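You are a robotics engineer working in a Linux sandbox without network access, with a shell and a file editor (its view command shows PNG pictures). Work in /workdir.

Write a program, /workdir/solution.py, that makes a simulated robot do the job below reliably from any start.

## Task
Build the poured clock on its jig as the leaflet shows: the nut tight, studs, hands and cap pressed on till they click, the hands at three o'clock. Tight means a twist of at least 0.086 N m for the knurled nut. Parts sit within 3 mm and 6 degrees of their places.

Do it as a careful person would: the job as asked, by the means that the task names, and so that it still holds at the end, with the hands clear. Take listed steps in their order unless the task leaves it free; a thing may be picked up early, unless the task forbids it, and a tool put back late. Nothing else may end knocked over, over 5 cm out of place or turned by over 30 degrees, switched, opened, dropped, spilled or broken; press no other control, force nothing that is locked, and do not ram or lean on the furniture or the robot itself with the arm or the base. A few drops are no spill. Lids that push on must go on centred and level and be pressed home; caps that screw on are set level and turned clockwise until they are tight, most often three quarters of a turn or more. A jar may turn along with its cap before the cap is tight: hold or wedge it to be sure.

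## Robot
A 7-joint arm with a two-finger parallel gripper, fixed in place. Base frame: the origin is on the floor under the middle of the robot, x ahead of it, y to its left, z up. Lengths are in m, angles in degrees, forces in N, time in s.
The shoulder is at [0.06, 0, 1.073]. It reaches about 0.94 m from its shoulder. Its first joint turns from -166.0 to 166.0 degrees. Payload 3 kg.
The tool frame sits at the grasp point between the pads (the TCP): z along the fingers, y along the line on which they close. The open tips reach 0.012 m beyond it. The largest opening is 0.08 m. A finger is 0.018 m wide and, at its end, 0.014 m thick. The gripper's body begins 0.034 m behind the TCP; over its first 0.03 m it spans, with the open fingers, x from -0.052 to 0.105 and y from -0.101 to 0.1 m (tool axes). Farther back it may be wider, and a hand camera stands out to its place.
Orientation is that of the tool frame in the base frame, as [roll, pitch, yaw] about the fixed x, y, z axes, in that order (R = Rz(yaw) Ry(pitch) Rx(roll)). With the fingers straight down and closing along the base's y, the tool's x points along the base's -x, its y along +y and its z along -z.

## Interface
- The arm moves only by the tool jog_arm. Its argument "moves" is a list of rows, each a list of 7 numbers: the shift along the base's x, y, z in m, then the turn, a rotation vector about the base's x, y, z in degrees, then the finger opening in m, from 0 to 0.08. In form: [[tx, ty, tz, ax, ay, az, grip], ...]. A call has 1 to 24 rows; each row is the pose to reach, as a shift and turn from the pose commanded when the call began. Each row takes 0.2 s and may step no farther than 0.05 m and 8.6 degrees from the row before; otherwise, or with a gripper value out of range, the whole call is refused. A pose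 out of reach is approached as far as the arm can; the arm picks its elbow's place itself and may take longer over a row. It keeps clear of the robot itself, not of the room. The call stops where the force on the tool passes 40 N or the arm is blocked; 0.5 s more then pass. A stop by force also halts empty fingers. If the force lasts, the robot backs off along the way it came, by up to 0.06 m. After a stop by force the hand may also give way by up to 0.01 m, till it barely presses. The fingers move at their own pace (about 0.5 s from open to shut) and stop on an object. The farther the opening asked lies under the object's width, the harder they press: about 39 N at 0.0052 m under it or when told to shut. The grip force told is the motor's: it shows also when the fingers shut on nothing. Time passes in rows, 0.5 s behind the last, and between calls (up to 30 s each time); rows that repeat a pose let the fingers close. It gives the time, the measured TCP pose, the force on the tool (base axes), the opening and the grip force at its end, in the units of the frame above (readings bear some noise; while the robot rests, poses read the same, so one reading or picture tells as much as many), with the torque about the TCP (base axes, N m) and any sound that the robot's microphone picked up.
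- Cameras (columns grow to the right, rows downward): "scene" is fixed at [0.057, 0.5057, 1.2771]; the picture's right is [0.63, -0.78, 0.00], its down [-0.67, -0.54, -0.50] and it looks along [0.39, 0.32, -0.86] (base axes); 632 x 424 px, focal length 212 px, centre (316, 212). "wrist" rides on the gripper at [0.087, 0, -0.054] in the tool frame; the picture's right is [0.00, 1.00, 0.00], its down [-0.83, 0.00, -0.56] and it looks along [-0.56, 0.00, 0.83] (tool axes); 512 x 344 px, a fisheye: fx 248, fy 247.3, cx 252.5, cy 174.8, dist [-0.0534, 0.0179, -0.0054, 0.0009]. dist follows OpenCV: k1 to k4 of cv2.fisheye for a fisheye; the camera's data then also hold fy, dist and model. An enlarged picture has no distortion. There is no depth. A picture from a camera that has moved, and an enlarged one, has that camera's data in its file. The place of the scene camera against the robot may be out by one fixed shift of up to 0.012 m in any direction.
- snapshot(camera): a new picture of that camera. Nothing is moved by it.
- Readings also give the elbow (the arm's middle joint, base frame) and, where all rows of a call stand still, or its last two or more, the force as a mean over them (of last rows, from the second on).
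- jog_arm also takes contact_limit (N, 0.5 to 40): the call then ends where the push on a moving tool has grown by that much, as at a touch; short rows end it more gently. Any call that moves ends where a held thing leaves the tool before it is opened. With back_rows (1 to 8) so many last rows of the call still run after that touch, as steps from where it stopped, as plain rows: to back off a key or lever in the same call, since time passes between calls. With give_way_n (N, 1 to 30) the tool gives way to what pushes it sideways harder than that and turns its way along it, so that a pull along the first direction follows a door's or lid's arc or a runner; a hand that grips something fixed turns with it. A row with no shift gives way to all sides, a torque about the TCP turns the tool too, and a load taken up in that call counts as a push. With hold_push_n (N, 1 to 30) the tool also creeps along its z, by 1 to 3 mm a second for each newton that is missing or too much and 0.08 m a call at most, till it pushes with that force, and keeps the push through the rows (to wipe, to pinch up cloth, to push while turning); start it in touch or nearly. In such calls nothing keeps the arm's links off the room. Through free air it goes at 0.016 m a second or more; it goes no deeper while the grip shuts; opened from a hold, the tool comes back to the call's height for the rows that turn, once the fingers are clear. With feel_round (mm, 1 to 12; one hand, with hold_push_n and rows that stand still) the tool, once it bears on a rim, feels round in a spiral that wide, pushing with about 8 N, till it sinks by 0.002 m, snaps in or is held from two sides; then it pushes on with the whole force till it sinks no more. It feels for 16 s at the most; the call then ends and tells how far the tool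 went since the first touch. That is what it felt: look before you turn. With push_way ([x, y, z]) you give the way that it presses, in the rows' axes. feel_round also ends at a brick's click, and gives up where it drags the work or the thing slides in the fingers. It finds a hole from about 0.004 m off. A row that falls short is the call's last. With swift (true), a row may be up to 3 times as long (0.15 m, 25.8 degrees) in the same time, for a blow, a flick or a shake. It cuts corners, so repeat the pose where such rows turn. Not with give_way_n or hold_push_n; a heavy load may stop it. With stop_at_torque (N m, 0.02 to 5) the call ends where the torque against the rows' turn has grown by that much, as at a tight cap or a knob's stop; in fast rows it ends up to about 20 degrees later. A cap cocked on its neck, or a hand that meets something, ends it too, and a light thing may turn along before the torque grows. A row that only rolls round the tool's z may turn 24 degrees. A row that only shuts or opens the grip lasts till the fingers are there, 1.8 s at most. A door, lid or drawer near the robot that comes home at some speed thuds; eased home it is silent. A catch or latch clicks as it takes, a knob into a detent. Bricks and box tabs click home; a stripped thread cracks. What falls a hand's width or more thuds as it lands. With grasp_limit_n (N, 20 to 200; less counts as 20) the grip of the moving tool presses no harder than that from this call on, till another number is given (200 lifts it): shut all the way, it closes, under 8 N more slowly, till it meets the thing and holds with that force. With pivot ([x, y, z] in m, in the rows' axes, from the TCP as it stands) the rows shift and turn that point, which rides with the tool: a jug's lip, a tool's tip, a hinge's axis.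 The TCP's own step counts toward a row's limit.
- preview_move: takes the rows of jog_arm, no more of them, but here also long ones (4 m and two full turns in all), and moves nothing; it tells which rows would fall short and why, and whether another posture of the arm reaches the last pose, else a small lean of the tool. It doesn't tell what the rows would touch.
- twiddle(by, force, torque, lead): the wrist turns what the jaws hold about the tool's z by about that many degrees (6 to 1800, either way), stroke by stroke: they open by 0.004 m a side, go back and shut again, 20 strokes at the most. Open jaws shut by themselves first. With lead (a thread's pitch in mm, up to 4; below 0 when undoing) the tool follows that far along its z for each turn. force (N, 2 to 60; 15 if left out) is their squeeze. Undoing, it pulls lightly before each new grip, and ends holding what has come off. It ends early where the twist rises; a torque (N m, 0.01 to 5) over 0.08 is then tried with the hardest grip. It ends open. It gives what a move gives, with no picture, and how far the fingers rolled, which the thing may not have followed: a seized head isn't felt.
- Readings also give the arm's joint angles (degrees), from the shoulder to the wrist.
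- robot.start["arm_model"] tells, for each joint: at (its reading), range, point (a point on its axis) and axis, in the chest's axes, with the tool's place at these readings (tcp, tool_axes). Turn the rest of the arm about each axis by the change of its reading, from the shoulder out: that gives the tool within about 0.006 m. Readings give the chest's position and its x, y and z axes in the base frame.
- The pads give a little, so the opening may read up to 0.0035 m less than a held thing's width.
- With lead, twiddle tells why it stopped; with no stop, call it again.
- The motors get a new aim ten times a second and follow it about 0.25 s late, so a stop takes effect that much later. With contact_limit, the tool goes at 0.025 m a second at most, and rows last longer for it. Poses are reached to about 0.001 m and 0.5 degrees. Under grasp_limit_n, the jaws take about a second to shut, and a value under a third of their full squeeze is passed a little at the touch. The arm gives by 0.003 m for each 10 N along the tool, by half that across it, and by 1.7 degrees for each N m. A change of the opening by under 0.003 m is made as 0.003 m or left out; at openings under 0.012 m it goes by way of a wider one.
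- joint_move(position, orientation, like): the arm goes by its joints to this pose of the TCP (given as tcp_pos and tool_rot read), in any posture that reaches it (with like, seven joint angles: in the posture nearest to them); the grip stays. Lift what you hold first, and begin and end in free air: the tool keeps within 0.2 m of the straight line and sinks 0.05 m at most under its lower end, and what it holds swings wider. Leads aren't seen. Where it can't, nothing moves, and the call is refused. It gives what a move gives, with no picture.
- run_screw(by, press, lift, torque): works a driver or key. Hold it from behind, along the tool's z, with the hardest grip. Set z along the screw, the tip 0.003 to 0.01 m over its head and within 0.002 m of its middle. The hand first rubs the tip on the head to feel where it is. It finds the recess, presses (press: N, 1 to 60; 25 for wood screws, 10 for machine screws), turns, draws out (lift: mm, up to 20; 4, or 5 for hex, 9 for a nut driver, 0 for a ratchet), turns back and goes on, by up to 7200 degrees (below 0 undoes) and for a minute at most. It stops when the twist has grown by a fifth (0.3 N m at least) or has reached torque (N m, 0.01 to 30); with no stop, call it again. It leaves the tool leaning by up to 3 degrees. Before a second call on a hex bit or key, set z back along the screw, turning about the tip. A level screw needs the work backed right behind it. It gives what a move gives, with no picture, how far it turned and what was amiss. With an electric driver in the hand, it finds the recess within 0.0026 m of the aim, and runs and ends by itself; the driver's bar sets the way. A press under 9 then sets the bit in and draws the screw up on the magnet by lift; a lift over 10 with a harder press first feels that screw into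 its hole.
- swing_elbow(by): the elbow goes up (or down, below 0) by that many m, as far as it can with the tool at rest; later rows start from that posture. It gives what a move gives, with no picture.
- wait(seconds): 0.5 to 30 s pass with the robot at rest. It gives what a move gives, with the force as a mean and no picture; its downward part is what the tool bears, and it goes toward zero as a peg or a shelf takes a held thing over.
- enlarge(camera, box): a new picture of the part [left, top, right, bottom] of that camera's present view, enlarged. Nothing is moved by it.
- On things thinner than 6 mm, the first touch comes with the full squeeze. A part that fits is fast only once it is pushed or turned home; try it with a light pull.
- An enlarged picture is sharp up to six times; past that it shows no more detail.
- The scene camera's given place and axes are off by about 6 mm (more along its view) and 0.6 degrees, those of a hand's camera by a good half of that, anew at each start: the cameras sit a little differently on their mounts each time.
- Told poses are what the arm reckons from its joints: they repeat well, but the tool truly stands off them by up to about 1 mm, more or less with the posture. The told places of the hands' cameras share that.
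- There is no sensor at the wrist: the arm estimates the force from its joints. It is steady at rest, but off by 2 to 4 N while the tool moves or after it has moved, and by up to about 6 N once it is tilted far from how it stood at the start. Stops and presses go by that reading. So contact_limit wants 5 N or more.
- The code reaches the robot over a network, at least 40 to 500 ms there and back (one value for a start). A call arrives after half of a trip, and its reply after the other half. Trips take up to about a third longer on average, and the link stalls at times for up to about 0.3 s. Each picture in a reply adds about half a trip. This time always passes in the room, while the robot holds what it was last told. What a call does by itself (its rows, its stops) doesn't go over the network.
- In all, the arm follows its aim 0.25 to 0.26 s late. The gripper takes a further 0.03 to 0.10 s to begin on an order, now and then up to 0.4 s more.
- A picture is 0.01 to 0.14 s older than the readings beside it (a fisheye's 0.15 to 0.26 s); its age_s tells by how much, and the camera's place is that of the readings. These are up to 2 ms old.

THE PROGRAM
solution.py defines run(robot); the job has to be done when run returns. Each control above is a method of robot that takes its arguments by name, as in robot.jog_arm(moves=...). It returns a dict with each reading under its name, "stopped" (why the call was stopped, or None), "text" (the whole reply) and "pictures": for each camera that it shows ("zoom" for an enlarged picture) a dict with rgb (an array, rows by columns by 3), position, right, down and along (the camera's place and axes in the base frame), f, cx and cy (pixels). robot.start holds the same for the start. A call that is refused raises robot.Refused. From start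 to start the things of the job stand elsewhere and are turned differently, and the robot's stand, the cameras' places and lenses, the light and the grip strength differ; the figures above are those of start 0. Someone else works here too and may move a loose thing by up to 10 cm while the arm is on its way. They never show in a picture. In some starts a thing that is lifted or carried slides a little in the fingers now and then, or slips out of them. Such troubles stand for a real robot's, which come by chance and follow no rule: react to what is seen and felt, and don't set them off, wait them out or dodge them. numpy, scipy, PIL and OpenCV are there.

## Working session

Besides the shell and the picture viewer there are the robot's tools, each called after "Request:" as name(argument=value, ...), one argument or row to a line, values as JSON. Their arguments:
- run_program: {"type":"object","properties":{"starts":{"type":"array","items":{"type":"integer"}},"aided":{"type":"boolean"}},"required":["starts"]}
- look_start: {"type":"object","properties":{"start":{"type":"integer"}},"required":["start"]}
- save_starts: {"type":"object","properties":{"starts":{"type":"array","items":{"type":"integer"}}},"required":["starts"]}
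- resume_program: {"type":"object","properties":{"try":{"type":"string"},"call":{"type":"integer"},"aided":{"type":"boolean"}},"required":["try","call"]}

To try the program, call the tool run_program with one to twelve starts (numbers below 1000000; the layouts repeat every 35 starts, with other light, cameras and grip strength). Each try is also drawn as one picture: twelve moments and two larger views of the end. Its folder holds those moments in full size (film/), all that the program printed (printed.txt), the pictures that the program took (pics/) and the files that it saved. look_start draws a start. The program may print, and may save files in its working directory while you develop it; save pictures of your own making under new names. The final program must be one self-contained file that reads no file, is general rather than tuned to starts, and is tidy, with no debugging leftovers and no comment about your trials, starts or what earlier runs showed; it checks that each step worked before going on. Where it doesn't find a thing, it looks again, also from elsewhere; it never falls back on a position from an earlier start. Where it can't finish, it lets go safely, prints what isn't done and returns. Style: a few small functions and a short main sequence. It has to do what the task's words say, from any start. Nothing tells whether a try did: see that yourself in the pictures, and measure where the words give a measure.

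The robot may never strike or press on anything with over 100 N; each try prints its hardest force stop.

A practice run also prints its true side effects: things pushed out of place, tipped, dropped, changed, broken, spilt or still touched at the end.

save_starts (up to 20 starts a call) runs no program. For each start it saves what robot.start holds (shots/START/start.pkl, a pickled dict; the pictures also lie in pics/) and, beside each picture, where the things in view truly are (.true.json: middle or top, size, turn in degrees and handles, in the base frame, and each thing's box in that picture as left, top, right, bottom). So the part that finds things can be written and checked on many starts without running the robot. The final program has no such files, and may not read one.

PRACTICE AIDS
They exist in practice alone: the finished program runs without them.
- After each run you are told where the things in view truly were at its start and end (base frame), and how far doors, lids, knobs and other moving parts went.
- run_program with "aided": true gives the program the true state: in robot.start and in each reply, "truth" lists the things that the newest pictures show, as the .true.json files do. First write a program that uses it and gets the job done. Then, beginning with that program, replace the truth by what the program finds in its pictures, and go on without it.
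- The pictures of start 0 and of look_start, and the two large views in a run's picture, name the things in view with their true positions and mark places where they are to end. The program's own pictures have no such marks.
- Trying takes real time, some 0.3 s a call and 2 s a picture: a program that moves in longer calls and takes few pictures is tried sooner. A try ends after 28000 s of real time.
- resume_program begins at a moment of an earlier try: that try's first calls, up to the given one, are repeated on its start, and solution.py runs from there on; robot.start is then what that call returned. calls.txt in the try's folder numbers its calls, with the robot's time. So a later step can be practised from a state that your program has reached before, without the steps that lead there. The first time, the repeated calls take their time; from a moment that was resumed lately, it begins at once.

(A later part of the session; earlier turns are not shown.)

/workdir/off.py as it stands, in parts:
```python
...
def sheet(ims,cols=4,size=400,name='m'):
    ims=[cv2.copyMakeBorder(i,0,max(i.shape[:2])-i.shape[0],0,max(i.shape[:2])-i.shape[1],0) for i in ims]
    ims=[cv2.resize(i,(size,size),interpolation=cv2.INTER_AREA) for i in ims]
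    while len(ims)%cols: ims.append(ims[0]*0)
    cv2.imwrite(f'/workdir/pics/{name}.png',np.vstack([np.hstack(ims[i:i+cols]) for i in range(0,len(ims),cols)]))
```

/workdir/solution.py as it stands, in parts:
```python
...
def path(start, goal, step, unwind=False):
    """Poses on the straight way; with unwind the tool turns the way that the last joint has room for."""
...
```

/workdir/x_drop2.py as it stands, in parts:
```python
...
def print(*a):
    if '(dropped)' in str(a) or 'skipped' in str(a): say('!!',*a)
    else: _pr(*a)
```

View /workdir/pics/m.png

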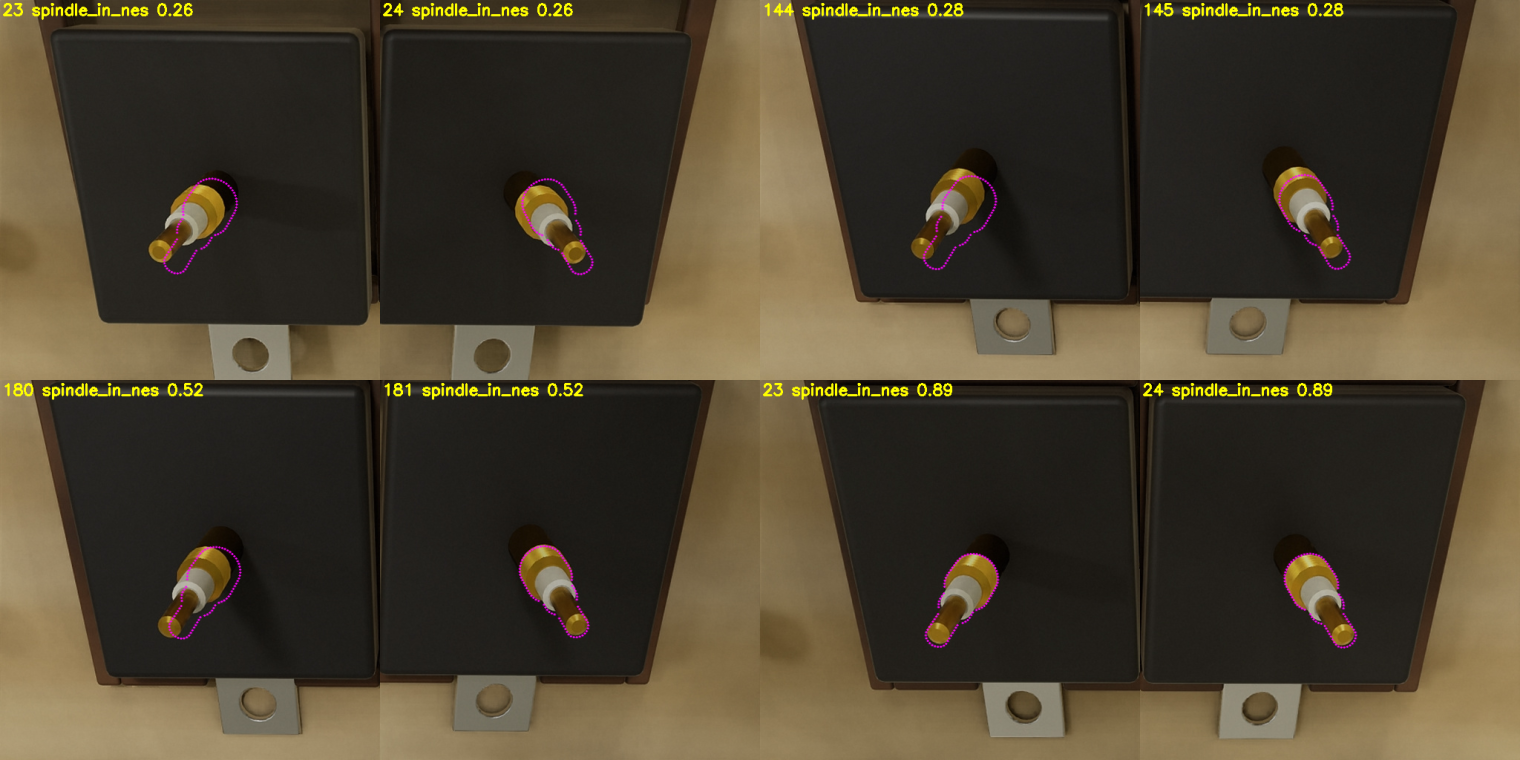

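Request:
run_program(
  starts=[125,126,127,128,129,130,131,132,133,134,135,136],
)

```text
start 125: the program ran to its end; ended at 1488 s after 743 calls; force stops 0; side effects: none; picture: runs/051_start125/film.png
truly, at the start (base frame, m): clock movement middle [0.128, 0.547, 0.769], turned -75.0 degrees; heart clock face middle [0.06, 0.756, 0.776], turned -32.0 degrees; rubber washer middle [0.531, 0.34, 0.758], turned 133.0 degrees; gold hour stud middle [0.281, 0.372, 0.748], turned -171.0 degrees; knurled nut middle [0.568, 0.374, 0.761], turned 133.0 degrees; hour hand middle [0.612, 0.4, 0.76], turned -47.0 degrees; minute hand middle [0.684, 0.393, 0.76], turned -47.0 degrees
truly, at the end (base frame, m): heart clock face middle [0.304, 0.586, 0.781], turned -45.0 degrees; gold hour stud middle [0.35, 0.548, 0.786], turned 92.0 degrees; gold hour stud middle [0.265, 0.549, 0.786], turned 91.0 degrees; gold hour stud middle [0.351, 0.633, 0.786], turned -169.0 degrees; gold hour stud middle [0.266, 0.633, 0.786], turned -166.0 degrees; white hour stud middle [0.366, 0.575, 0.786], turned 118.0 degrees; white hour stud middle [0.25, 0.576, 0.786], turned 126.0 degrees; white hour stud middle [0.25, 0.607, 0.786], turned 160.0 degrees; white hour stud middle [0.366, 0.606, 0.786], turned 58.0 degrees; white hour stud middle [0.324, 0.649, 0.786], turned 106.0 degrees; white hour stud middle [0.323, 0.533, 0.786], turned 134.0 degrees; white hour stud middle [0.292, 0.533, 0.786], turned -175.0 degrees; white hour stud middle [0.293, 0.649, 0.786], turned 163.0 degrees; knurled nut middle [0.308, 0.591, 0.79], turned 154.0 degrees; hour hand middle [0.32, 0.579, 0.8], turned -45.0 degrees; minute hand middle [0.325, 0.607, 0.807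], turned -46.0 degrees
seat_movement: it did not find its way in
seat_movement: it slipped out of the fingers
set_hand: it slipped out of the fingers
set_hand: it slipped out of the fingers

start 126: the program ran to its end; ended at 1565 s after 769 calls; force stops 0; side effects: none; picture: runs/051_start126/film.png
truly, at the start (base frame, m): clock movement middle [0.449, 0.477, 0.769], turned -113.0 degrees; heart clock face middle [0.649, 0.513, 0.776], turned -97.0 degrees; rubber washer middle [0.507, -0.09, 0.758], turned 92.0 degrees; brass washer middle [0.509, -0.15, 0.758], turned 92.0 degrees; gold hour stud middle [0.603, 0.091, 0.755], turned 90.0 degrees; gold hour stud middle [0.603, 0.058, 0.755], turned 90.0 degrees; gold hour stud middle [0.603, 0.025, 0.755], turned 90.0 degrees; gold hour stud middle [0.603, -0.008, 0.755], turned 90.0 degrees; white hour stud middle [0.631, 0.136, 0.748], turned -163.0 degrees; white hour stud middle [0.636, 0.024, 0.755], turned 90.0 degrees; knurled nut middle [0.557, -0.088, 0.761], turned 92.0 degrees; hour hand middle [0.607, -0.097, 0.76], turned -88.0 degrees; minute hand middle [0.658, -0.149, 0.76], turned -88.0 degrees; centre cap middle [0.559, -0.148, 0.763], turned 92.0 degrees; parts board middle [0.592, -0.116, 0.75], turned -88.0 degrees
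truly, at the end (base frame, m): heart clock face middle [0.629, 0.25, 0.781], turned -91.0 degrees; gold hour stud middle [0.634, 0.19, 0.786], turned 88.0 degrees; gold hour stud middle [0.695, 0.249, 0.786], turned 41.0 degrees; gold hour stud middle [0.636, 0.31, 0.786], turned 119.0 degrees; gold hour stud middle [0.575, 0.251, 0.786], turned 135.0 degrees; white hour stud middle [0.584, 0.281, 0.786], turned -96.0 degrees; white hour stud middle [0.604, 0.199, 0.786], turned 42.0 degrees; white hour stud middle [0.664, 0.198, 0.786], turned 45.0 degrees; white hour stud middle [0.666, 0.302, 0.786], turned 59.0 degrees; white hour stud middle [0.583, 0.221, 0.786], turned -29.0 degrees; white hour stud middle [0.687, 0.219, 0.786], turned 41.0 degrees; white hour stud middle [0.606, 0.303, 0.786], turned 23.0 degrees; white hour stud middle [0.688, 0.279, 0.786], turned 36.0 degrees; knurled nut middle [0.635, 0.251, 0.79], turned 94.0 degrees; hour hand middle [0.635, 0.234, 0.8], turned -91.0 degrees; minute hand middle [0.658, 0.25, 0.807], turned -92.0 degrees
set_stud: it slipped out of the fingers

start 127: the program ran to its end; ended at 1323 s after 587 calls; force stops 0; side effects: none; picture: runs/051_start127/film.png
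truly, at the start (base frame, m): clock movement middle [0.424, 0.514, 0.769], turned 64.0 degrees; heart clock face middle [0.607, 0.492, 0.776], turned -83.0 degrees; rubber washer middle [0.558, -0.133, 0.758], turned 93.0 degrees; brass washer middle [0.562, -0.193, 0.758], turned 93.0 degrees; gold hour stud middle [0.572, 0.05, 0.755], turned 90.0 degrees; gold hour stud middle [0.43, 0.078, 0.748], turned -56.0 degrees; gold hour stud middle [0.484, 0.042, 0.748], turned -118.0 degrees; gold hour stud middle [0.572, -0.049, 0.755], turned 90.0 degrees; white hour stud middle [0.605, 0.05, 0.755], turned 90.0 degrees; white hour stud middle [0.605, 0.017, 0.755], turned 90.0 degrees; white hour stud middle [0.605, -0.016, 0.755], turned 90.0 degrees; white hour stud middle [0.605, -0.049, 0.755], turned 90.0 degrees; knurled nut middle [0.608, -0.13, 0.761], turned 93.0 degrees; hour hand middle [0.659, -0.138, 0.76], turned -87.0 degrees; minute hand middle [0.71, -0.189, 0.76], turned -87.0 degrees; centre cap middle [0.612, -0.19, 0.763], turned 93.0 degrees
truly, at the end (base frame, m): heart clock face middle [0.579, 0.201, 0.781], turned -90.0 degrees; gold hour stud middle [0.585, 0.261, 0.786], turned 59.0 degrees; gold hour stud middle [0.585, 0.141, 0.786], turned -55.0 degrees; gold hour stud middle [0.645, 0.201, 0.786], turned -120.0 degrees; gold hour stud middle [0.525, 0.201, 0.786], turned 120.0 degrees; white hour stud middle [0.555, 0.149, 0.786], turned 90.0 degrees; white hour stud middle [0.615, 0.149, 0.786], turned 44.0 degrees; white hour stud middle [0.555, 0.253, 0.786], turned 120.0 degrees; white hour stud middle [0.533, 0.171, 0.786], turned 105.0 degrees; white hour stud middle [0.533, 0.231, 0.786], turned -119.0 degrees; white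 hour stud middle [0.615, 0.253, 0.786], turned 156.0 degrees; white hour stud middle [0.637, 0.231, 0.786], turned -84.0 degrees; white hour stud middle [0.637, 0.171, 0.786], turned -2.0 degrees; knurled nut middle [0.585, 0.201, 0.79], turned 92.0 degrees; hour hand middle [0.585, 0.184, 0.8], turned -90.0 degrees; minute hand middle [0.609, 0.201, 0.807], turned -89.0 degrees

start 128: the program ran to its end; ended at 2245 s after 1047 calls; force stops 5, the hardest at 56 N; side effects: none; picture: runs/051_start128/film.png
truly, at the start (base frame, m): clock movement middle [0.096, 0.416, 0.769], turned -130.0 degrees; heart clock face middle [0.01, 0.69, 0.776], turned -15.0 degrees; rubber washer middle [0.332, 0.239, 0.758], turned 138.0 degrees; brass washer middle [0.377, 0.199, 0.758], turned 138.0 degrees; gold hour stud middle [0.215, 0.424, 0.748], turned 140.0 degrees; gold hour stud middle [0.322, 0.416, 0.755], turned 135.0 degrees; gold hour stud middle [0.212, 0.354, 0.748], turned -88.0 degrees; gold hour stud middle [0.238, 0.288, 0.748], turned -40.0 degrees; white hour stud middle [0.286, 0.501, 0.746], turned 141.0 degrees; white hour stud middle [0.345, 0.439, 0.755], turned 135.0 degrees; white hour stud middle [0.369, 0.416, 0.755], turned 135.0 degrees; white hour stud middle [0.392, 0.393, 0.755], turned 135.0 degrees; white hour stud middle [0.374, 0.577, 0.748], turned -36.0 degrees; white hour stud middle [0.348, 0.606, 0.748], turned 18.0 degrees; white hour stud middle [0.379, 0.51, 0.748], turned -44.0 degrees; white hour stud middle [0.536, 0.535, 0.748], turned 80.0 degrees
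truly, at the end (base frame, m): clock movement middle [0.209, 0.561, 0.787], turned -45.0 degrees; heart clock face middle [0.198, 0.55, 0.781], turned -48.0 degrees; gold hour stud middle [0.162, 0.599, 0.786], turned 50.0 degrees; gold hour stud middle [0.158, 0.514, 0.786], turned 85.0 degrees; gold hour stud middle [0.247, 0.595, 0.786], turned -87.0 degrees; gold hour stud middle [0.243, 0.51, 0.786], turned -19.0 degrees; white hour stud middle [0.261, 0.567, 0.786], turned -1.0 degrees; white hour stud middle [0.26, 0.536, 0.786], turned 150.0 degrees; white hour stud middle [0.19, 0.613, 0.786], turned -176.0 degrees; white hour stud middle [0.145, 0.573, 0.786], turned 80.0 degrees; white hour stud middle [0.184, 0.497, 0.786], turned 84.0 degrees; white hour stud middle [0.462, 0.651, 0.746], turned 43.0 degrees; white hour stud middle [0.215, 0.496, 0.786], turned -28.0 degrees; white hour stud middle [0.144, 0.542, 0.786], turned 126.0 degrees; knurled nut middle [0.202, 0.554, 0.79], turned -179.0 degrees; hour hand middle [0.407, 0.306, 0.76], turned -42.0 degrees
clear_studs: it is no longer where it was
set_stud: it is no longer where it was
set_stud: it is not in the fingers
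set_stud: it is not in the fingers
set_stud: the fingers met something
set_stud: the fingers met something
set_stud: the arm did not get where it was sent
set_stud: the arm did not get where it was sent
set_stud: the fingers met something
set_stud: it is not in the fingers
set_stud: the fingers met something
set_stud: the arm did not get where it was sent
set_stud: the fingers met something
Stopped at the stud at 11: set_stud failed again and again. Not done: the stud at 11, finding the spindle, the hour hand, the minute hand, the cap

start 129: the program ran to its end; ended at 1399 s after 623 calls; force stops 0; side effects: none; picture: runs/051_start129/film.png
truly, at the start (base frame, m): clock movement middle [0.213, 0.435, 0.769], turned 163.0 degrees; heart clock face middle [0.149, 0.703, 0.776], turned -26.0 degrees; rubber washer middle [0.425, 0.251, 0.758], turned 135.0 degrees; brass washer middle [0.468, 0.208, 0.758], turned 135.0 degrees; gold hour stud middle [0.368, 0.432, 0.755], turned 142.0 degrees; gold hour stud middle [0.394, 0.412, 0.755], turned 142.0 degrees; gold hour stud middle [0.42, 0.392, 0.755], turned 142.0 degrees; gold hour stud middle [0.446, 0.372, 0.755], turned 142.0 degrees; knurled nut middle [0.461, 0.286, 0.761], turned 135.0 degrees; hour hand middle [0.505, 0.313, 0.76], turned -45.0 degrees; minute hand middle [0.577, 0.309, 0.76], turned -45.0 degrees; stud rack middle [0.427, 0.428, 0.747], turned -38.0 degrees; face rest middle [0.152, 0.709, 0.756], turned -20.0 degrees; parts board middle [0.506, 0.289, 0.75], turned -45.0 degrees
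truly, at the end (base frame, m): heart clock face middle [0.303, 0.586, 0.781], turned -45.0 degrees; gold hour stud middle [0.265, 0.548, 0.786], turned 143.0 degrees; gold hour stud middle [0.35, 0.548, 0.786], turned -173.0 degrees; gold hour stud middle [0.35, 0.632, 0.786], turned -172.0 degrees; gold hour stud middle [0.265, 0.633, 0.786], turned 173.0 degrees; white hour stud middle [0.292, 0.532, 0.786], turned -147.0 degrees; white hour stud middle [0.292, 0.648, 0.786], turned 101.0 degrees; white hour stud middle [0.323, 0.532, 0.786], turned 99.0 degrees; white hour stud middle [0.365, 0.605, 0.786], turned 138.0 degrees; white hour stud middle [0.365, 0.574, 0.786], turned 98.0 degrees; white hour stud middle [0.249, 0.575, 0.786], turned 173.0 degrees; white hour stud middle [0.323, 0.648, 0.786], turned 148.0 degrees; white hour stud middle [0.25, 0.606, 0.786], turned -175.0 degrees; knurled nut middle [0.308, 0.59, 0.79], turned 158.0 degrees; hour hand middle [0.319, 0.579, 0.8], turned -45.0 degrees; minute hand middle [0.324, 0.607, 0.807], turned -44.0 degrees

start 130: the program ran to its end; ended at 2064 s after 991 calls; force stops 0; side effects: none; picture: runs/051_start130/film.png
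truly, at the start (base frame, m): clock movement middle [0.446, 0.567, 0.769], turned 107.0 degrees; heart clock face middle [0.621, 0.599, 0.776], turned -83.0 degrees; rubber washer middle [0.465, -0.02, 0.758], turned 90.0 degrees; brass washer middle [0.465, -0.08, 0.758], turned 90.0 degrees; gold hour stud middle [0.58, 0.181, 0.747], turned -180.0 degrees; gold hour stud middle [0.545, 0.104, 0.755], turned 98.0 degrees; gold hour stud middle [0.55, 0.071, 0.755], turned 98.0 degrees; gold hour stud middle [0.554, 0.038, 0.755], turned 98.0 degrees; white hour stud middle [0.582, 0.075, 0.755], turned 98.0 degrees; white hour stud middle [0.615, 0.08, 0.755], turned 98.0 degrees; knurled nut middle [0.515, -0.02, 0.761], turned 90.0 degrees; hour hand middle [0.565, -0.032, 0.76], turned -90.0 degrees; minute hand middle [0.614, -0.085, 0.76], turned -90.0 degrees; centre cap middle [0.515, -0.08, 0.763], turned 90.0 degrees; face rest middle [0.627, 0.6, 0.756], turned -77.0 degrees
truly, at the end (base frame, m): heart clock face middle [0.58, 0.3, 0.781], turned -91.0 degrees; gold hour stud middle [0.526, 0.301, 0.786], turned -2.0 degrees; gold hour stud middle [0.587, 0.36, 0.786], turned -14.0 degrees; gold hour stud middle [0.586, 0.24, 0.786], turned -178.0 degrees; gold hour stud middle [0.646, 0.3, 0.786], turned 127.0 degrees; white hour stud middle [0.638, 0.27, 0.786], turned -162.0 degrees; white hour stud middle [0.616, 0.248, 0.786], turned 7.0 degrees; white hour stud middle [0.617, 0.352, 0.786], turned 174.0 degrees; white hour stud middle [0.556, 0.249, 0.786], turned 85.0 degrees; white hour stud middle [0.638, 0.33, 0.786], turned -100.0 degrees; white hour stud middle [0.535, 0.331, 0.786], turned 132.0 degrees; white hour stud middle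 [0.557, 0.352, 0.786], turned 119.0 degrees; white hour stud middle [0.534, 0.271, 0.786], turned -79.0 degrees; knurled nut middle [0.586, 0.3, 0.79], turned 121.0 degrees; hour hand middle [0.585, 0.284, 0.8], turned -91.0 degrees; minute hand middle [0.609, 0.301, 0.807], turned -89.0 degrees
clear_studs: it is no longer where it was
clear_studs: it slipped out of the fingers
set_cap: it slipped out of the fingers

start 131: the program ran to its end; ended at 1508 s after 643 calls; force stops 0; side effects: none; picture: runs/051_start131/film.png
truly, at the start (base frame, m): clock movement middle [0.264, 0.423, 0.769], turned 134.0 degrees; heart clock face middle [0.14, 0.736, 0.776], turned -30.0 degrees; rubber washer middle [0.463, 0.292, 0.758], turned 134.0 degrees; knurled nut middle [0.499, 0.327, 0.761], turned 134.0 degrees; hour hand middle [0.543, 0.353, 0.76], turned -46.0 degrees; minute hand middle [0.615, 0.349, 0.76], turned -46.0 degrees; face rest middle [0.143, 0.741, 0.756], turned -24.0 degrees; stud rack middle [0.455, 0.454, 0.747], turned -48.0 degrees
truly, at the end (base frame, m): heart clock face middle [0.304, 0.586, 0.781], turned -46.0 degrees; brass washer middle [0.308, 0.59, 0.786], turned 168.0 degrees; gold hour stud middle [0.35, 0.547, 0.786], turned 107.0 degrees; gold hour stud middle [0.352, 0.632, 0.786], turned 86.0 degrees; gold hour stud middle [0.265, 0.549, 0.786], turned 85.0 degrees; gold hour stud middle [0.267, 0.634, 0.786], turned 163.0 degrees; white hour stud middle [0.367, 0.605, 0.786], turned 158.0 degrees; white hour stud middle [0.294, 0.649, 0.786], turned -31.0 degrees; white hour stud middle [0.325, 0.648, 0.786], turned 120.0 degrees; white hour stud middle [0.323, 0.532, 0.786], turned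 130.0 degrees; white hour stud middle [0.251, 0.608, 0.786], turned -152.0 degrees; white hour stud middle [0.366, 0.574, 0.786], turned 131.0 degrees; white hour stud middle [0.25, 0.576, 0.786], turned -131.0 degrees; white hour stud middle [0.292, 0.533, 0.786], turned 98.0 degrees; knurled nut middle [0.308, 0.591, 0.79], turned 157.0 degrees; hour hand middle [0.319, 0.579, 0.8], turned -47.0 degrees
put_washer: it slipped out of the fingers

start 132: the program ran to its end; ended at 3114 s after 1913 calls; force stops 1, the hardest at 40 N; side effects: none; picture: runs/051_start132/film.png
truly, at the start (base frame, m): clock movement middle [0.416, 0.448, 0.769], turned -171.0 degrees; heart clock face middle [0.637, 0.617, 0.776], turned -94.0 degrees; rubber washer middle [0.497, 0.015, 0.758], turned 90.0 degrees; brass washer middle [0.497, -0.045, 0.758], turned 90.0 degrees; gold hour stud middle [0.553, 0.241, 0.747], turned -179.0 degrees; gold hour stud middle [0.601, 0.257, 0.748], turned 59.0 degrees; gold hour stud middle [0.577, 0.123, 0.755], turned 90.0 degrees; gold hour stud middle [0.577, 0.09, 0.755], turned 90.0 degrees; white hour stud middle [0.61, 0.123, 0.755], turned 90.0 degrees; white hour stud middle [0.61, 0.09, 0.755], turned 90.0 degrees; white hour stud middle [0.736, 0.162, 0.748], turned -104.0 degrees; white hour stud middle [0.643, 0.123, 0.755], turned 90.0 degrees; white hour stud middle [0.703, 0.187, 0.748], turned -172.0 degrees; knurled nut middle [0.547, 0.015, 0.761], turned 90.0 degrees; hour hand middle [0.597, 0.004, 0.76], turned -90.0 degrees; minute hand middle [0.646, -0.05, 0.76], turned -90.0 degrees
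truly, at the end (base frame, m): clock movement middle [0.595, 0.35, 0.787], turned -89.0 degrees; heart clock face middle [0.579, 0.349, 0.781], turned -91.0 degrees; gold hour stud middle [0.646, 0.349, 0.786], turned 163.0 degrees; gold hour stud middle [0.526, 0.35, 0.786], turned -53.0 degrees; gold hour stud middle [0.585, 0.289, 0.786], turned 70.0 degrees; gold hour stud middle [0.586, 0.409, 0.786], turned 131.0 degrees; white hour stud middle [0.637, 0.319, 0.786], turned 62.0 degrees; white hour stud middle [0.555, 0.298, 0.786], turned 47.0 degrees; white hour stud middle [0.556, 0.402, 0.786], turned 22.0 degrees; white hour stud middle [0.534, 0.38, 0.786], turned 159.0 degrees; white hour stud middle [0.533, 0.32, 0.786], turned -162.0 degrees; white hour stud middle [0.615, 0.297, 0.786], turned 92.0 degrees; white hour stud middle [0.616, 0.401, 0.786], turned 66.0 degrees; knurled nut middle [0.585, 0.35, 0.79], turned 109.0 degrees; hour hand middle [0.597, 0.004, 0.76], turned -90.0 degrees; minute hand middle [0.646, -0.05, 0.76], turned -90.0 degrees
set_stud: it is no longer where it was
set_stud: it slipped out of the fingers
set_stud: it slipped out of the fingers
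set_stud: it slipped out of the fingers
set_stud: it is not in the fingers
set_stud: no white stud was found
set_stud: no white stud was found
set_stud: no white stud was found
set_stud: no white stud was found
set_stud: no white stud was found
set_stud: it is not in the fingers
set_stud: no white stud was found
Stopped at the stud at 11: set_stud failed again and again. Not done: the stud at 11, finding the spindle, the hour hand, the minute hand, the cap

start 133: the program ran to its end; ended at 1381 s after 629 calls; force stops 0; side effects: none; picture: runs/051_start133/film.png
truly, at the start (base frame, m): clock movement middle [0.327, 0.398, 0.769], turned -68.0 degrees; heart clock face middle [0.134, 0.789, 0.776], turned -83.0 degrees; rubber washer middle [0.437, 0.329, 0.758], turned 130.0 degrees; brass washer middle [0.475, 0.283, 0.758], turned 130.0 degrees; gold hour stud middle [0.374, 0.595, 0.755], turned 40.0 degrees; gold hour stud middle [0.417, 0.512, 0.755], turned 129.0 degrees; gold hour stud middle [0.438, 0.486, 0.755], turned 129.0 degrees; gold hour stud middle [0.458, 0.461, 0.755], turned 129.0 degrees; white hour stud middle [0.474, 0.638, 0.748], turned 143.0 degrees; white hour stud middle [0.442, 0.533, 0.755], turned 129.0 degrees; white hour stud middle [0.563, 0.567, 0.748], turned -44.0 degrees; white hour stud middle [0.635, 0.555, 0.748], turned -11.0 degrees; white hour stud middle [0.493, 0.597, 0.748], turned 54.0 degrees; white hour stud middle [0.433, 0.656, 0.748], turned 103.0 degrees; white hour stud middle [0.489, 0.528, 0.755], turned 129.0 degrees; white hour stud middle [0.472, 0.682, 0.748], turned 93.0 degrees
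truly, at the end (base frame, m): heart clock face middle [0.303, 0.657, 0.781], turned -45.0 degrees; gold hour stud middle [0.264, 0.619, 0.786], turned -97.0 degrees; gold hour stud middle [0.265, 0.704, 0.786], turned 130.0 degrees; gold hour stud middle [0.35, 0.703, 0.786], turned 97.0 degrees; gold hour stud middle [0.349, 0.618, 0.786], turned 128.0 degrees; white hour stud middle [0.249, 0.677, 0.786], turned 142.0 degrees; white hour stud middle [0.365, 0.645, 0.786], turned 129.0 degrees; white hour stud middle [0.249, 0.646, 0.786], turned 1.0 degrees; white hour stud middle [0.323, 0.719, 0.786], turned 93.0 degrees; white hour stud middle [0.291, 0.603, 0.786], turned 25.0 degrees; white hour stud middle [0.322, 0.603, 0.786], turned -1.0 degrees; white hour stud middle [0.365, 0.676, 0.786], turned 159.0 degrees; white hour stud middle [0.292, 0.719, 0.786], turned 92.0 degrees; knurled nut middle [0.307, 0.662, 0.79], turned 152.0 degrees; hour hand middle [0.319, 0.65, 0.8], turned -45.0 degrees; minute hand middle [0.324, 0.679, 0.807], turned -44.0 degrees

start 134: the program ran to its end; ended at 1486 s after 728 calls; force stops 0; side effects: none; picture: runs/051_start134/film.png
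truly, at the start (base frame, m): clock movement middle [0.095, 0.459, 0.769], turned -174.0 degrees; heart clock face middle [-0.056, 0.812, 0.776], turned -41.0 degrees; rubber washer middle [0.293, 0.334, 0.758], turned 129.0 degrees; brass washer middle [0.331, 0.287, 0.758], turned 129.0 degrees; gold hour stud middle [0.248, 0.541, 0.755], turned 138.0 degrees; gold hour stud middle [0.273, 0.519, 0.755], turned 138.0 degrees; gold hour stud middle [0.297, 0.497, 0.755], turned 138.0 degrees; gold hour stud middle [0.322, 0.475, 0.755], turned 138.0 degrees; white hour stud middle [0.237, 0.746, 0.748], turned 143.0 degrees; white hour stud middle [0.294, 0.544, 0.755], turned 138.0 degrees; white hour stud middle [0.322, 0.666, 0.748], turned 112.0 degrees; white hour stud middle [0.427, 0.541, 0.748], turned -108.0 degrees; white hour stud middle [0.361, 0.683, 0.748], turned 51.0 degrees; white hour stud middle [0.3, 0.713, 0.748], turned 14.0 degrees; white hour stud middle [0.4, 0.653, 0.748], turned -27.0 degrees; knurled nut middle [0.332, 0.365, 0.761], turned 129.0 degrees
truly, at the end (base frame, m): heart clock face middle [0.162, 0.657, 0.781], turned -46.0 degrees; gold hour stud middle [0.124, 0.704, 0.786], turned 154.0 degrees; gold hour stud middle [0.123, 0.619, 0.786], turned 127.0 degrees; gold hour stud middle [0.208, 0.618, 0.786], turned 111.0 degrees; gold hour stud middle [0.209, 0.703, 0.786], turned 113.0 degrees; white hour stud middle [0.224, 0.676, 0.786], turned 129.0 degrees; white hour stud middle [0.181, 0.603, 0.786], turned 94.0 degrees; white hour stud middle [0.15, 0.603, 0.786], turned -128.0 degrees; white hour stud middle [0.224, 0.645, 0.786], turned -108.0 degrees; white hour stud middle [0.108, 0.677, 0.786], turned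 65.0 degrees; white hour stud middle [0.108, 0.646, 0.786], turned -1.0 degrees; white hour stud middle [0.151, 0.719, 0.786], turned -7.0 degrees; white hour stud middle [0.182, 0.719, 0.786], turned -57.0 degrees; knurled nut middle [0.166, 0.661, 0.79], turned 154.0 degrees; hour hand middle [0.177, 0.65, 0.8], turned -46.0 degrees; minute hand middle [0.182, 0.678, 0.807], turned -46.0 degrees
set_stud: it is no longer where it was
set_stud: it slipped out of the fingers

start 135: the program ran to its end; ended at 1509 s after 653 calls; force stops 0; side effects: none; picture: runs/051_start135/film.png
truly, at the start (base frame, m): clock movement middle [-0.004, 0.583, 0.769], turned 87.0 degrees; heart clock face middle [0.054, 0.763, 0.776], turned -42.0 degrees; rubber washer middle [0.305, 0.254, 0.758], turned 136.0 degrees; brass washer middle [0.348, 0.213, 0.758], turned 136.0 degrees; gold hour stud middle [0.241, 0.441, 0.755], turned 155.0 degrees; gold hour stud middle [0.271, 0.427, 0.755], turned 155.0 degrees; gold hour stud middle [0.3, 0.413, 0.755], turned 155.0 degrees; gold hour stud middle [0.33, 0.399, 0.755], turned 155.0 degrees; white hour stud middle [0.435, 0.595, 0.748], turned -89.0 degrees; white hour stud middle [0.384, 0.543, 0.748], turned 32.0 degrees; white hour stud middle [0.315, 0.443, 0.755], turned 155.0 degrees; white hour stud middle [0.344, 0.429, 0.755], turned 155.0 degrees; white hour stud middle [0.336, 0.575, 0.748], turned 88.0 degrees; white hour stud middle [0.364, 0.594, 0.748], turned -44.0 degrees; white hour stud middle [0.424, 0.46, 0.748], turned 167.0 degrees; white hour stud middle [0.397, 0.581, 0.748], turned -170.0 degrees
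truly, at the end (base frame, m): heart clock face middle [0.197, 0.622, 0.781], turned -46.0 degrees; gold hour stud middle [0.159, 0.585, 0.786], turned 117.0 degrees; gold hour stud middle [0.16, 0.669, 0.786], turned 157.0 degrees; gold hour stud middle [0.245, 0.668, 0.786], turned -157.0 degrees; gold hour stud middle [0.244, 0.584, 0.786], turned 167.0 degrees; white hour stud middle [0.218, 0.684, 0.786], turned -15.0 degrees; white hour stud middle [0.144, 0.612, 0.786], turned 62.0 degrees; white hour stud middle [0.26, 0.641, 0.786], turned -160.0 degrees; white hour stud middle [0.217, 0.568, 0.786], turned 157.0 degrees; white hour stud middle [0.186, 0.569, 0.786], turned 176.0 degrees; white hour stud middle [0.144, 0.643, 0.786], turned 1.0 degrees; white hour stud middle [0.26, 0.61, 0.786], turned -177.0 degrees; white hour stud middle [0.187, 0.685, 0.786], turned -172.0 degrees; knurled nut middle [0.202, 0.627, 0.79], turned 168.0 degrees; hour hand middle [0.213, 0.615, 0.8], turned -47.0 degrees; minute hand middle [0.218, 0.643, 0.807], turned -46.0 degrees
put_washer: it slipped out of the fingers
set_hand: it slipped out of the fingers

start 136: the program ran to its end; ended at 1417 s after 632 calls; force stops 0; side effects: none; picture: runs/051_start136/film.png
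truly, at the start (base frame, m): clock movement middle [0.142, 0.517, 0.769], turned -176.0 degrees; heart clock face middle [0.0, 0.781, 0.776], turned -73.0 degrees; rubber washer middle [0.387, 0.249, 0.758], turned 137.0 degrees; brass washer middle [0.431, 0.208, 0.758], turned 137.0 degrees; gold hour stud middle [0.299, 0.458, 0.755], turned 125.0 degrees; gold hour stud middle [0.318, 0.431, 0.755], turned 125.0 degrees; gold hour stud middle [0.336, 0.404, 0.755], turned 125.0 degrees; gold hour stud middle [0.355, 0.377, 0.755], turned 125.0 degrees; white hour stud middle [0.408, 0.681, 0.748], turned 50.0 degrees; white hour stud middle [0.414, 0.509, 0.748], turned -126.0 degrees; white hour stud middle [0.364, 0.423, 0.755], turned 125.0 degrees; white hour stud middle [0.426, 0.616, 0.748], turned -171.0 degrees; white hour stud middle [0.457, 0.57, 0.748], turned -63.0 degrees; white hour stud middle [0.391, 0.441, 0.755], turned 125.0 degrees; knurled nut middle [0.421, 0.286, 0.761], turned 137.0 degrees; hour hand middle [0.463, 0.315, 0.76], turned -43.0 degrees
truly, at the end (base frame, m): heart clock face middle [0.268, 0.622, 0.781], turned -47.0 degrees; gold hour stud middle [0.231, 0.669, 0.786], turned 119.0 degrees; gold hour stud middle [0.316, 0.667, 0.786], turned 96.0 degrees; gold hour stud middle [0.314, 0.582, 0.786], turned 80.0 degrees; gold hour stud middle [0.229, 0.585, 0.786], turned 105.0 degrees; white hour stud middle [0.286, 0.568, 0.786], turned 52.0 degrees; white hour stud middle [0.214, 0.612, 0.786], turned -112.0 degrees; white hour stud middle [0.331, 0.64, 0.786], turned 127.0 degrees; white hour stud middle [0.215, 0.643, 0.786], turned 119.0 degrees; white hour stud middle [0.33, 0.609, 0.786], turned -170.0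 degrees; white hour stud middle [0.258, 0.684, 0.786], turned -63.0 degrees; white hour stud middle [0.255, 0.568, 0.786], turned -101.0 degrees; white hour stud middle [0.29, 0.683, 0.786], turned 118.0 degrees; knurled nut middle [0.272, 0.626, 0.79], turned 141.0 degrees; hour hand middle [0.283, 0.614, 0.799], turned -46.0 degrees; minute hand middle [0.289, 0.642, 0.807], turned -47.0 degrees
```

```bash
cd /workdir; cp solution.py old/solution_051.py; cp -r src old/src_051; python3 - <<'E'
import cv2,numpy as np,glob,os
def mk(fs,name,n=10,s=180):
    ims=[]
    for f in fs:
        im=cv2.imread(f); k=s/max(im.shape[:2]); im=cv2.resize(im,None,fx=k,fy=k,interpolation=cv2.INTER_AREA)
        c=np.zeros((s,s,3),np.uint8); c[:im.shape[0],:im.shape[1]]=im[:s,:s]
        cv2.putText(c,os.path.basename(f).split('_')[0],(3,16),0,0.55,(0,255,255),2); ims.append(c)
    while len(ims)%n: ims.append(ims[0]*0)
    cv2.imwrite(f'/workdir/pics/{name}.png',np.vstack([np.hstack(ims[i:i+n]) for i in range(0,len(ims),n)]))
key=lambda f:int(os.path.basename(f).split('_')[0])
a=sorted(glob.glob('runs/051_start128/pics/*_zoom.png'),key=key); print(len(a),key(a[-1])); mk(a[-70:],'m')
b=sorted(glob.glob('runs/051_start132/pics/*_zoom.png'),key=key); print(len(b),key(b[-1])); mk(b[-60:],'m2')
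E
for s in 125 126 127 128 129 130 131 132 133; do stat -c '%y' runs/051_start$s/calls.txt | cut -c12-19 | tr '\n' ' '; wc -l < runs/051_start$s/calls.txt; done
```

```text
320 1101
773 1981
00:00:00 743
00:00:00 769
00:00:00 587
00:00:00 1047
00:00:00 623
00:00:00 991
00:00:00 643
00:00:00 1913
00:00:00 629
```

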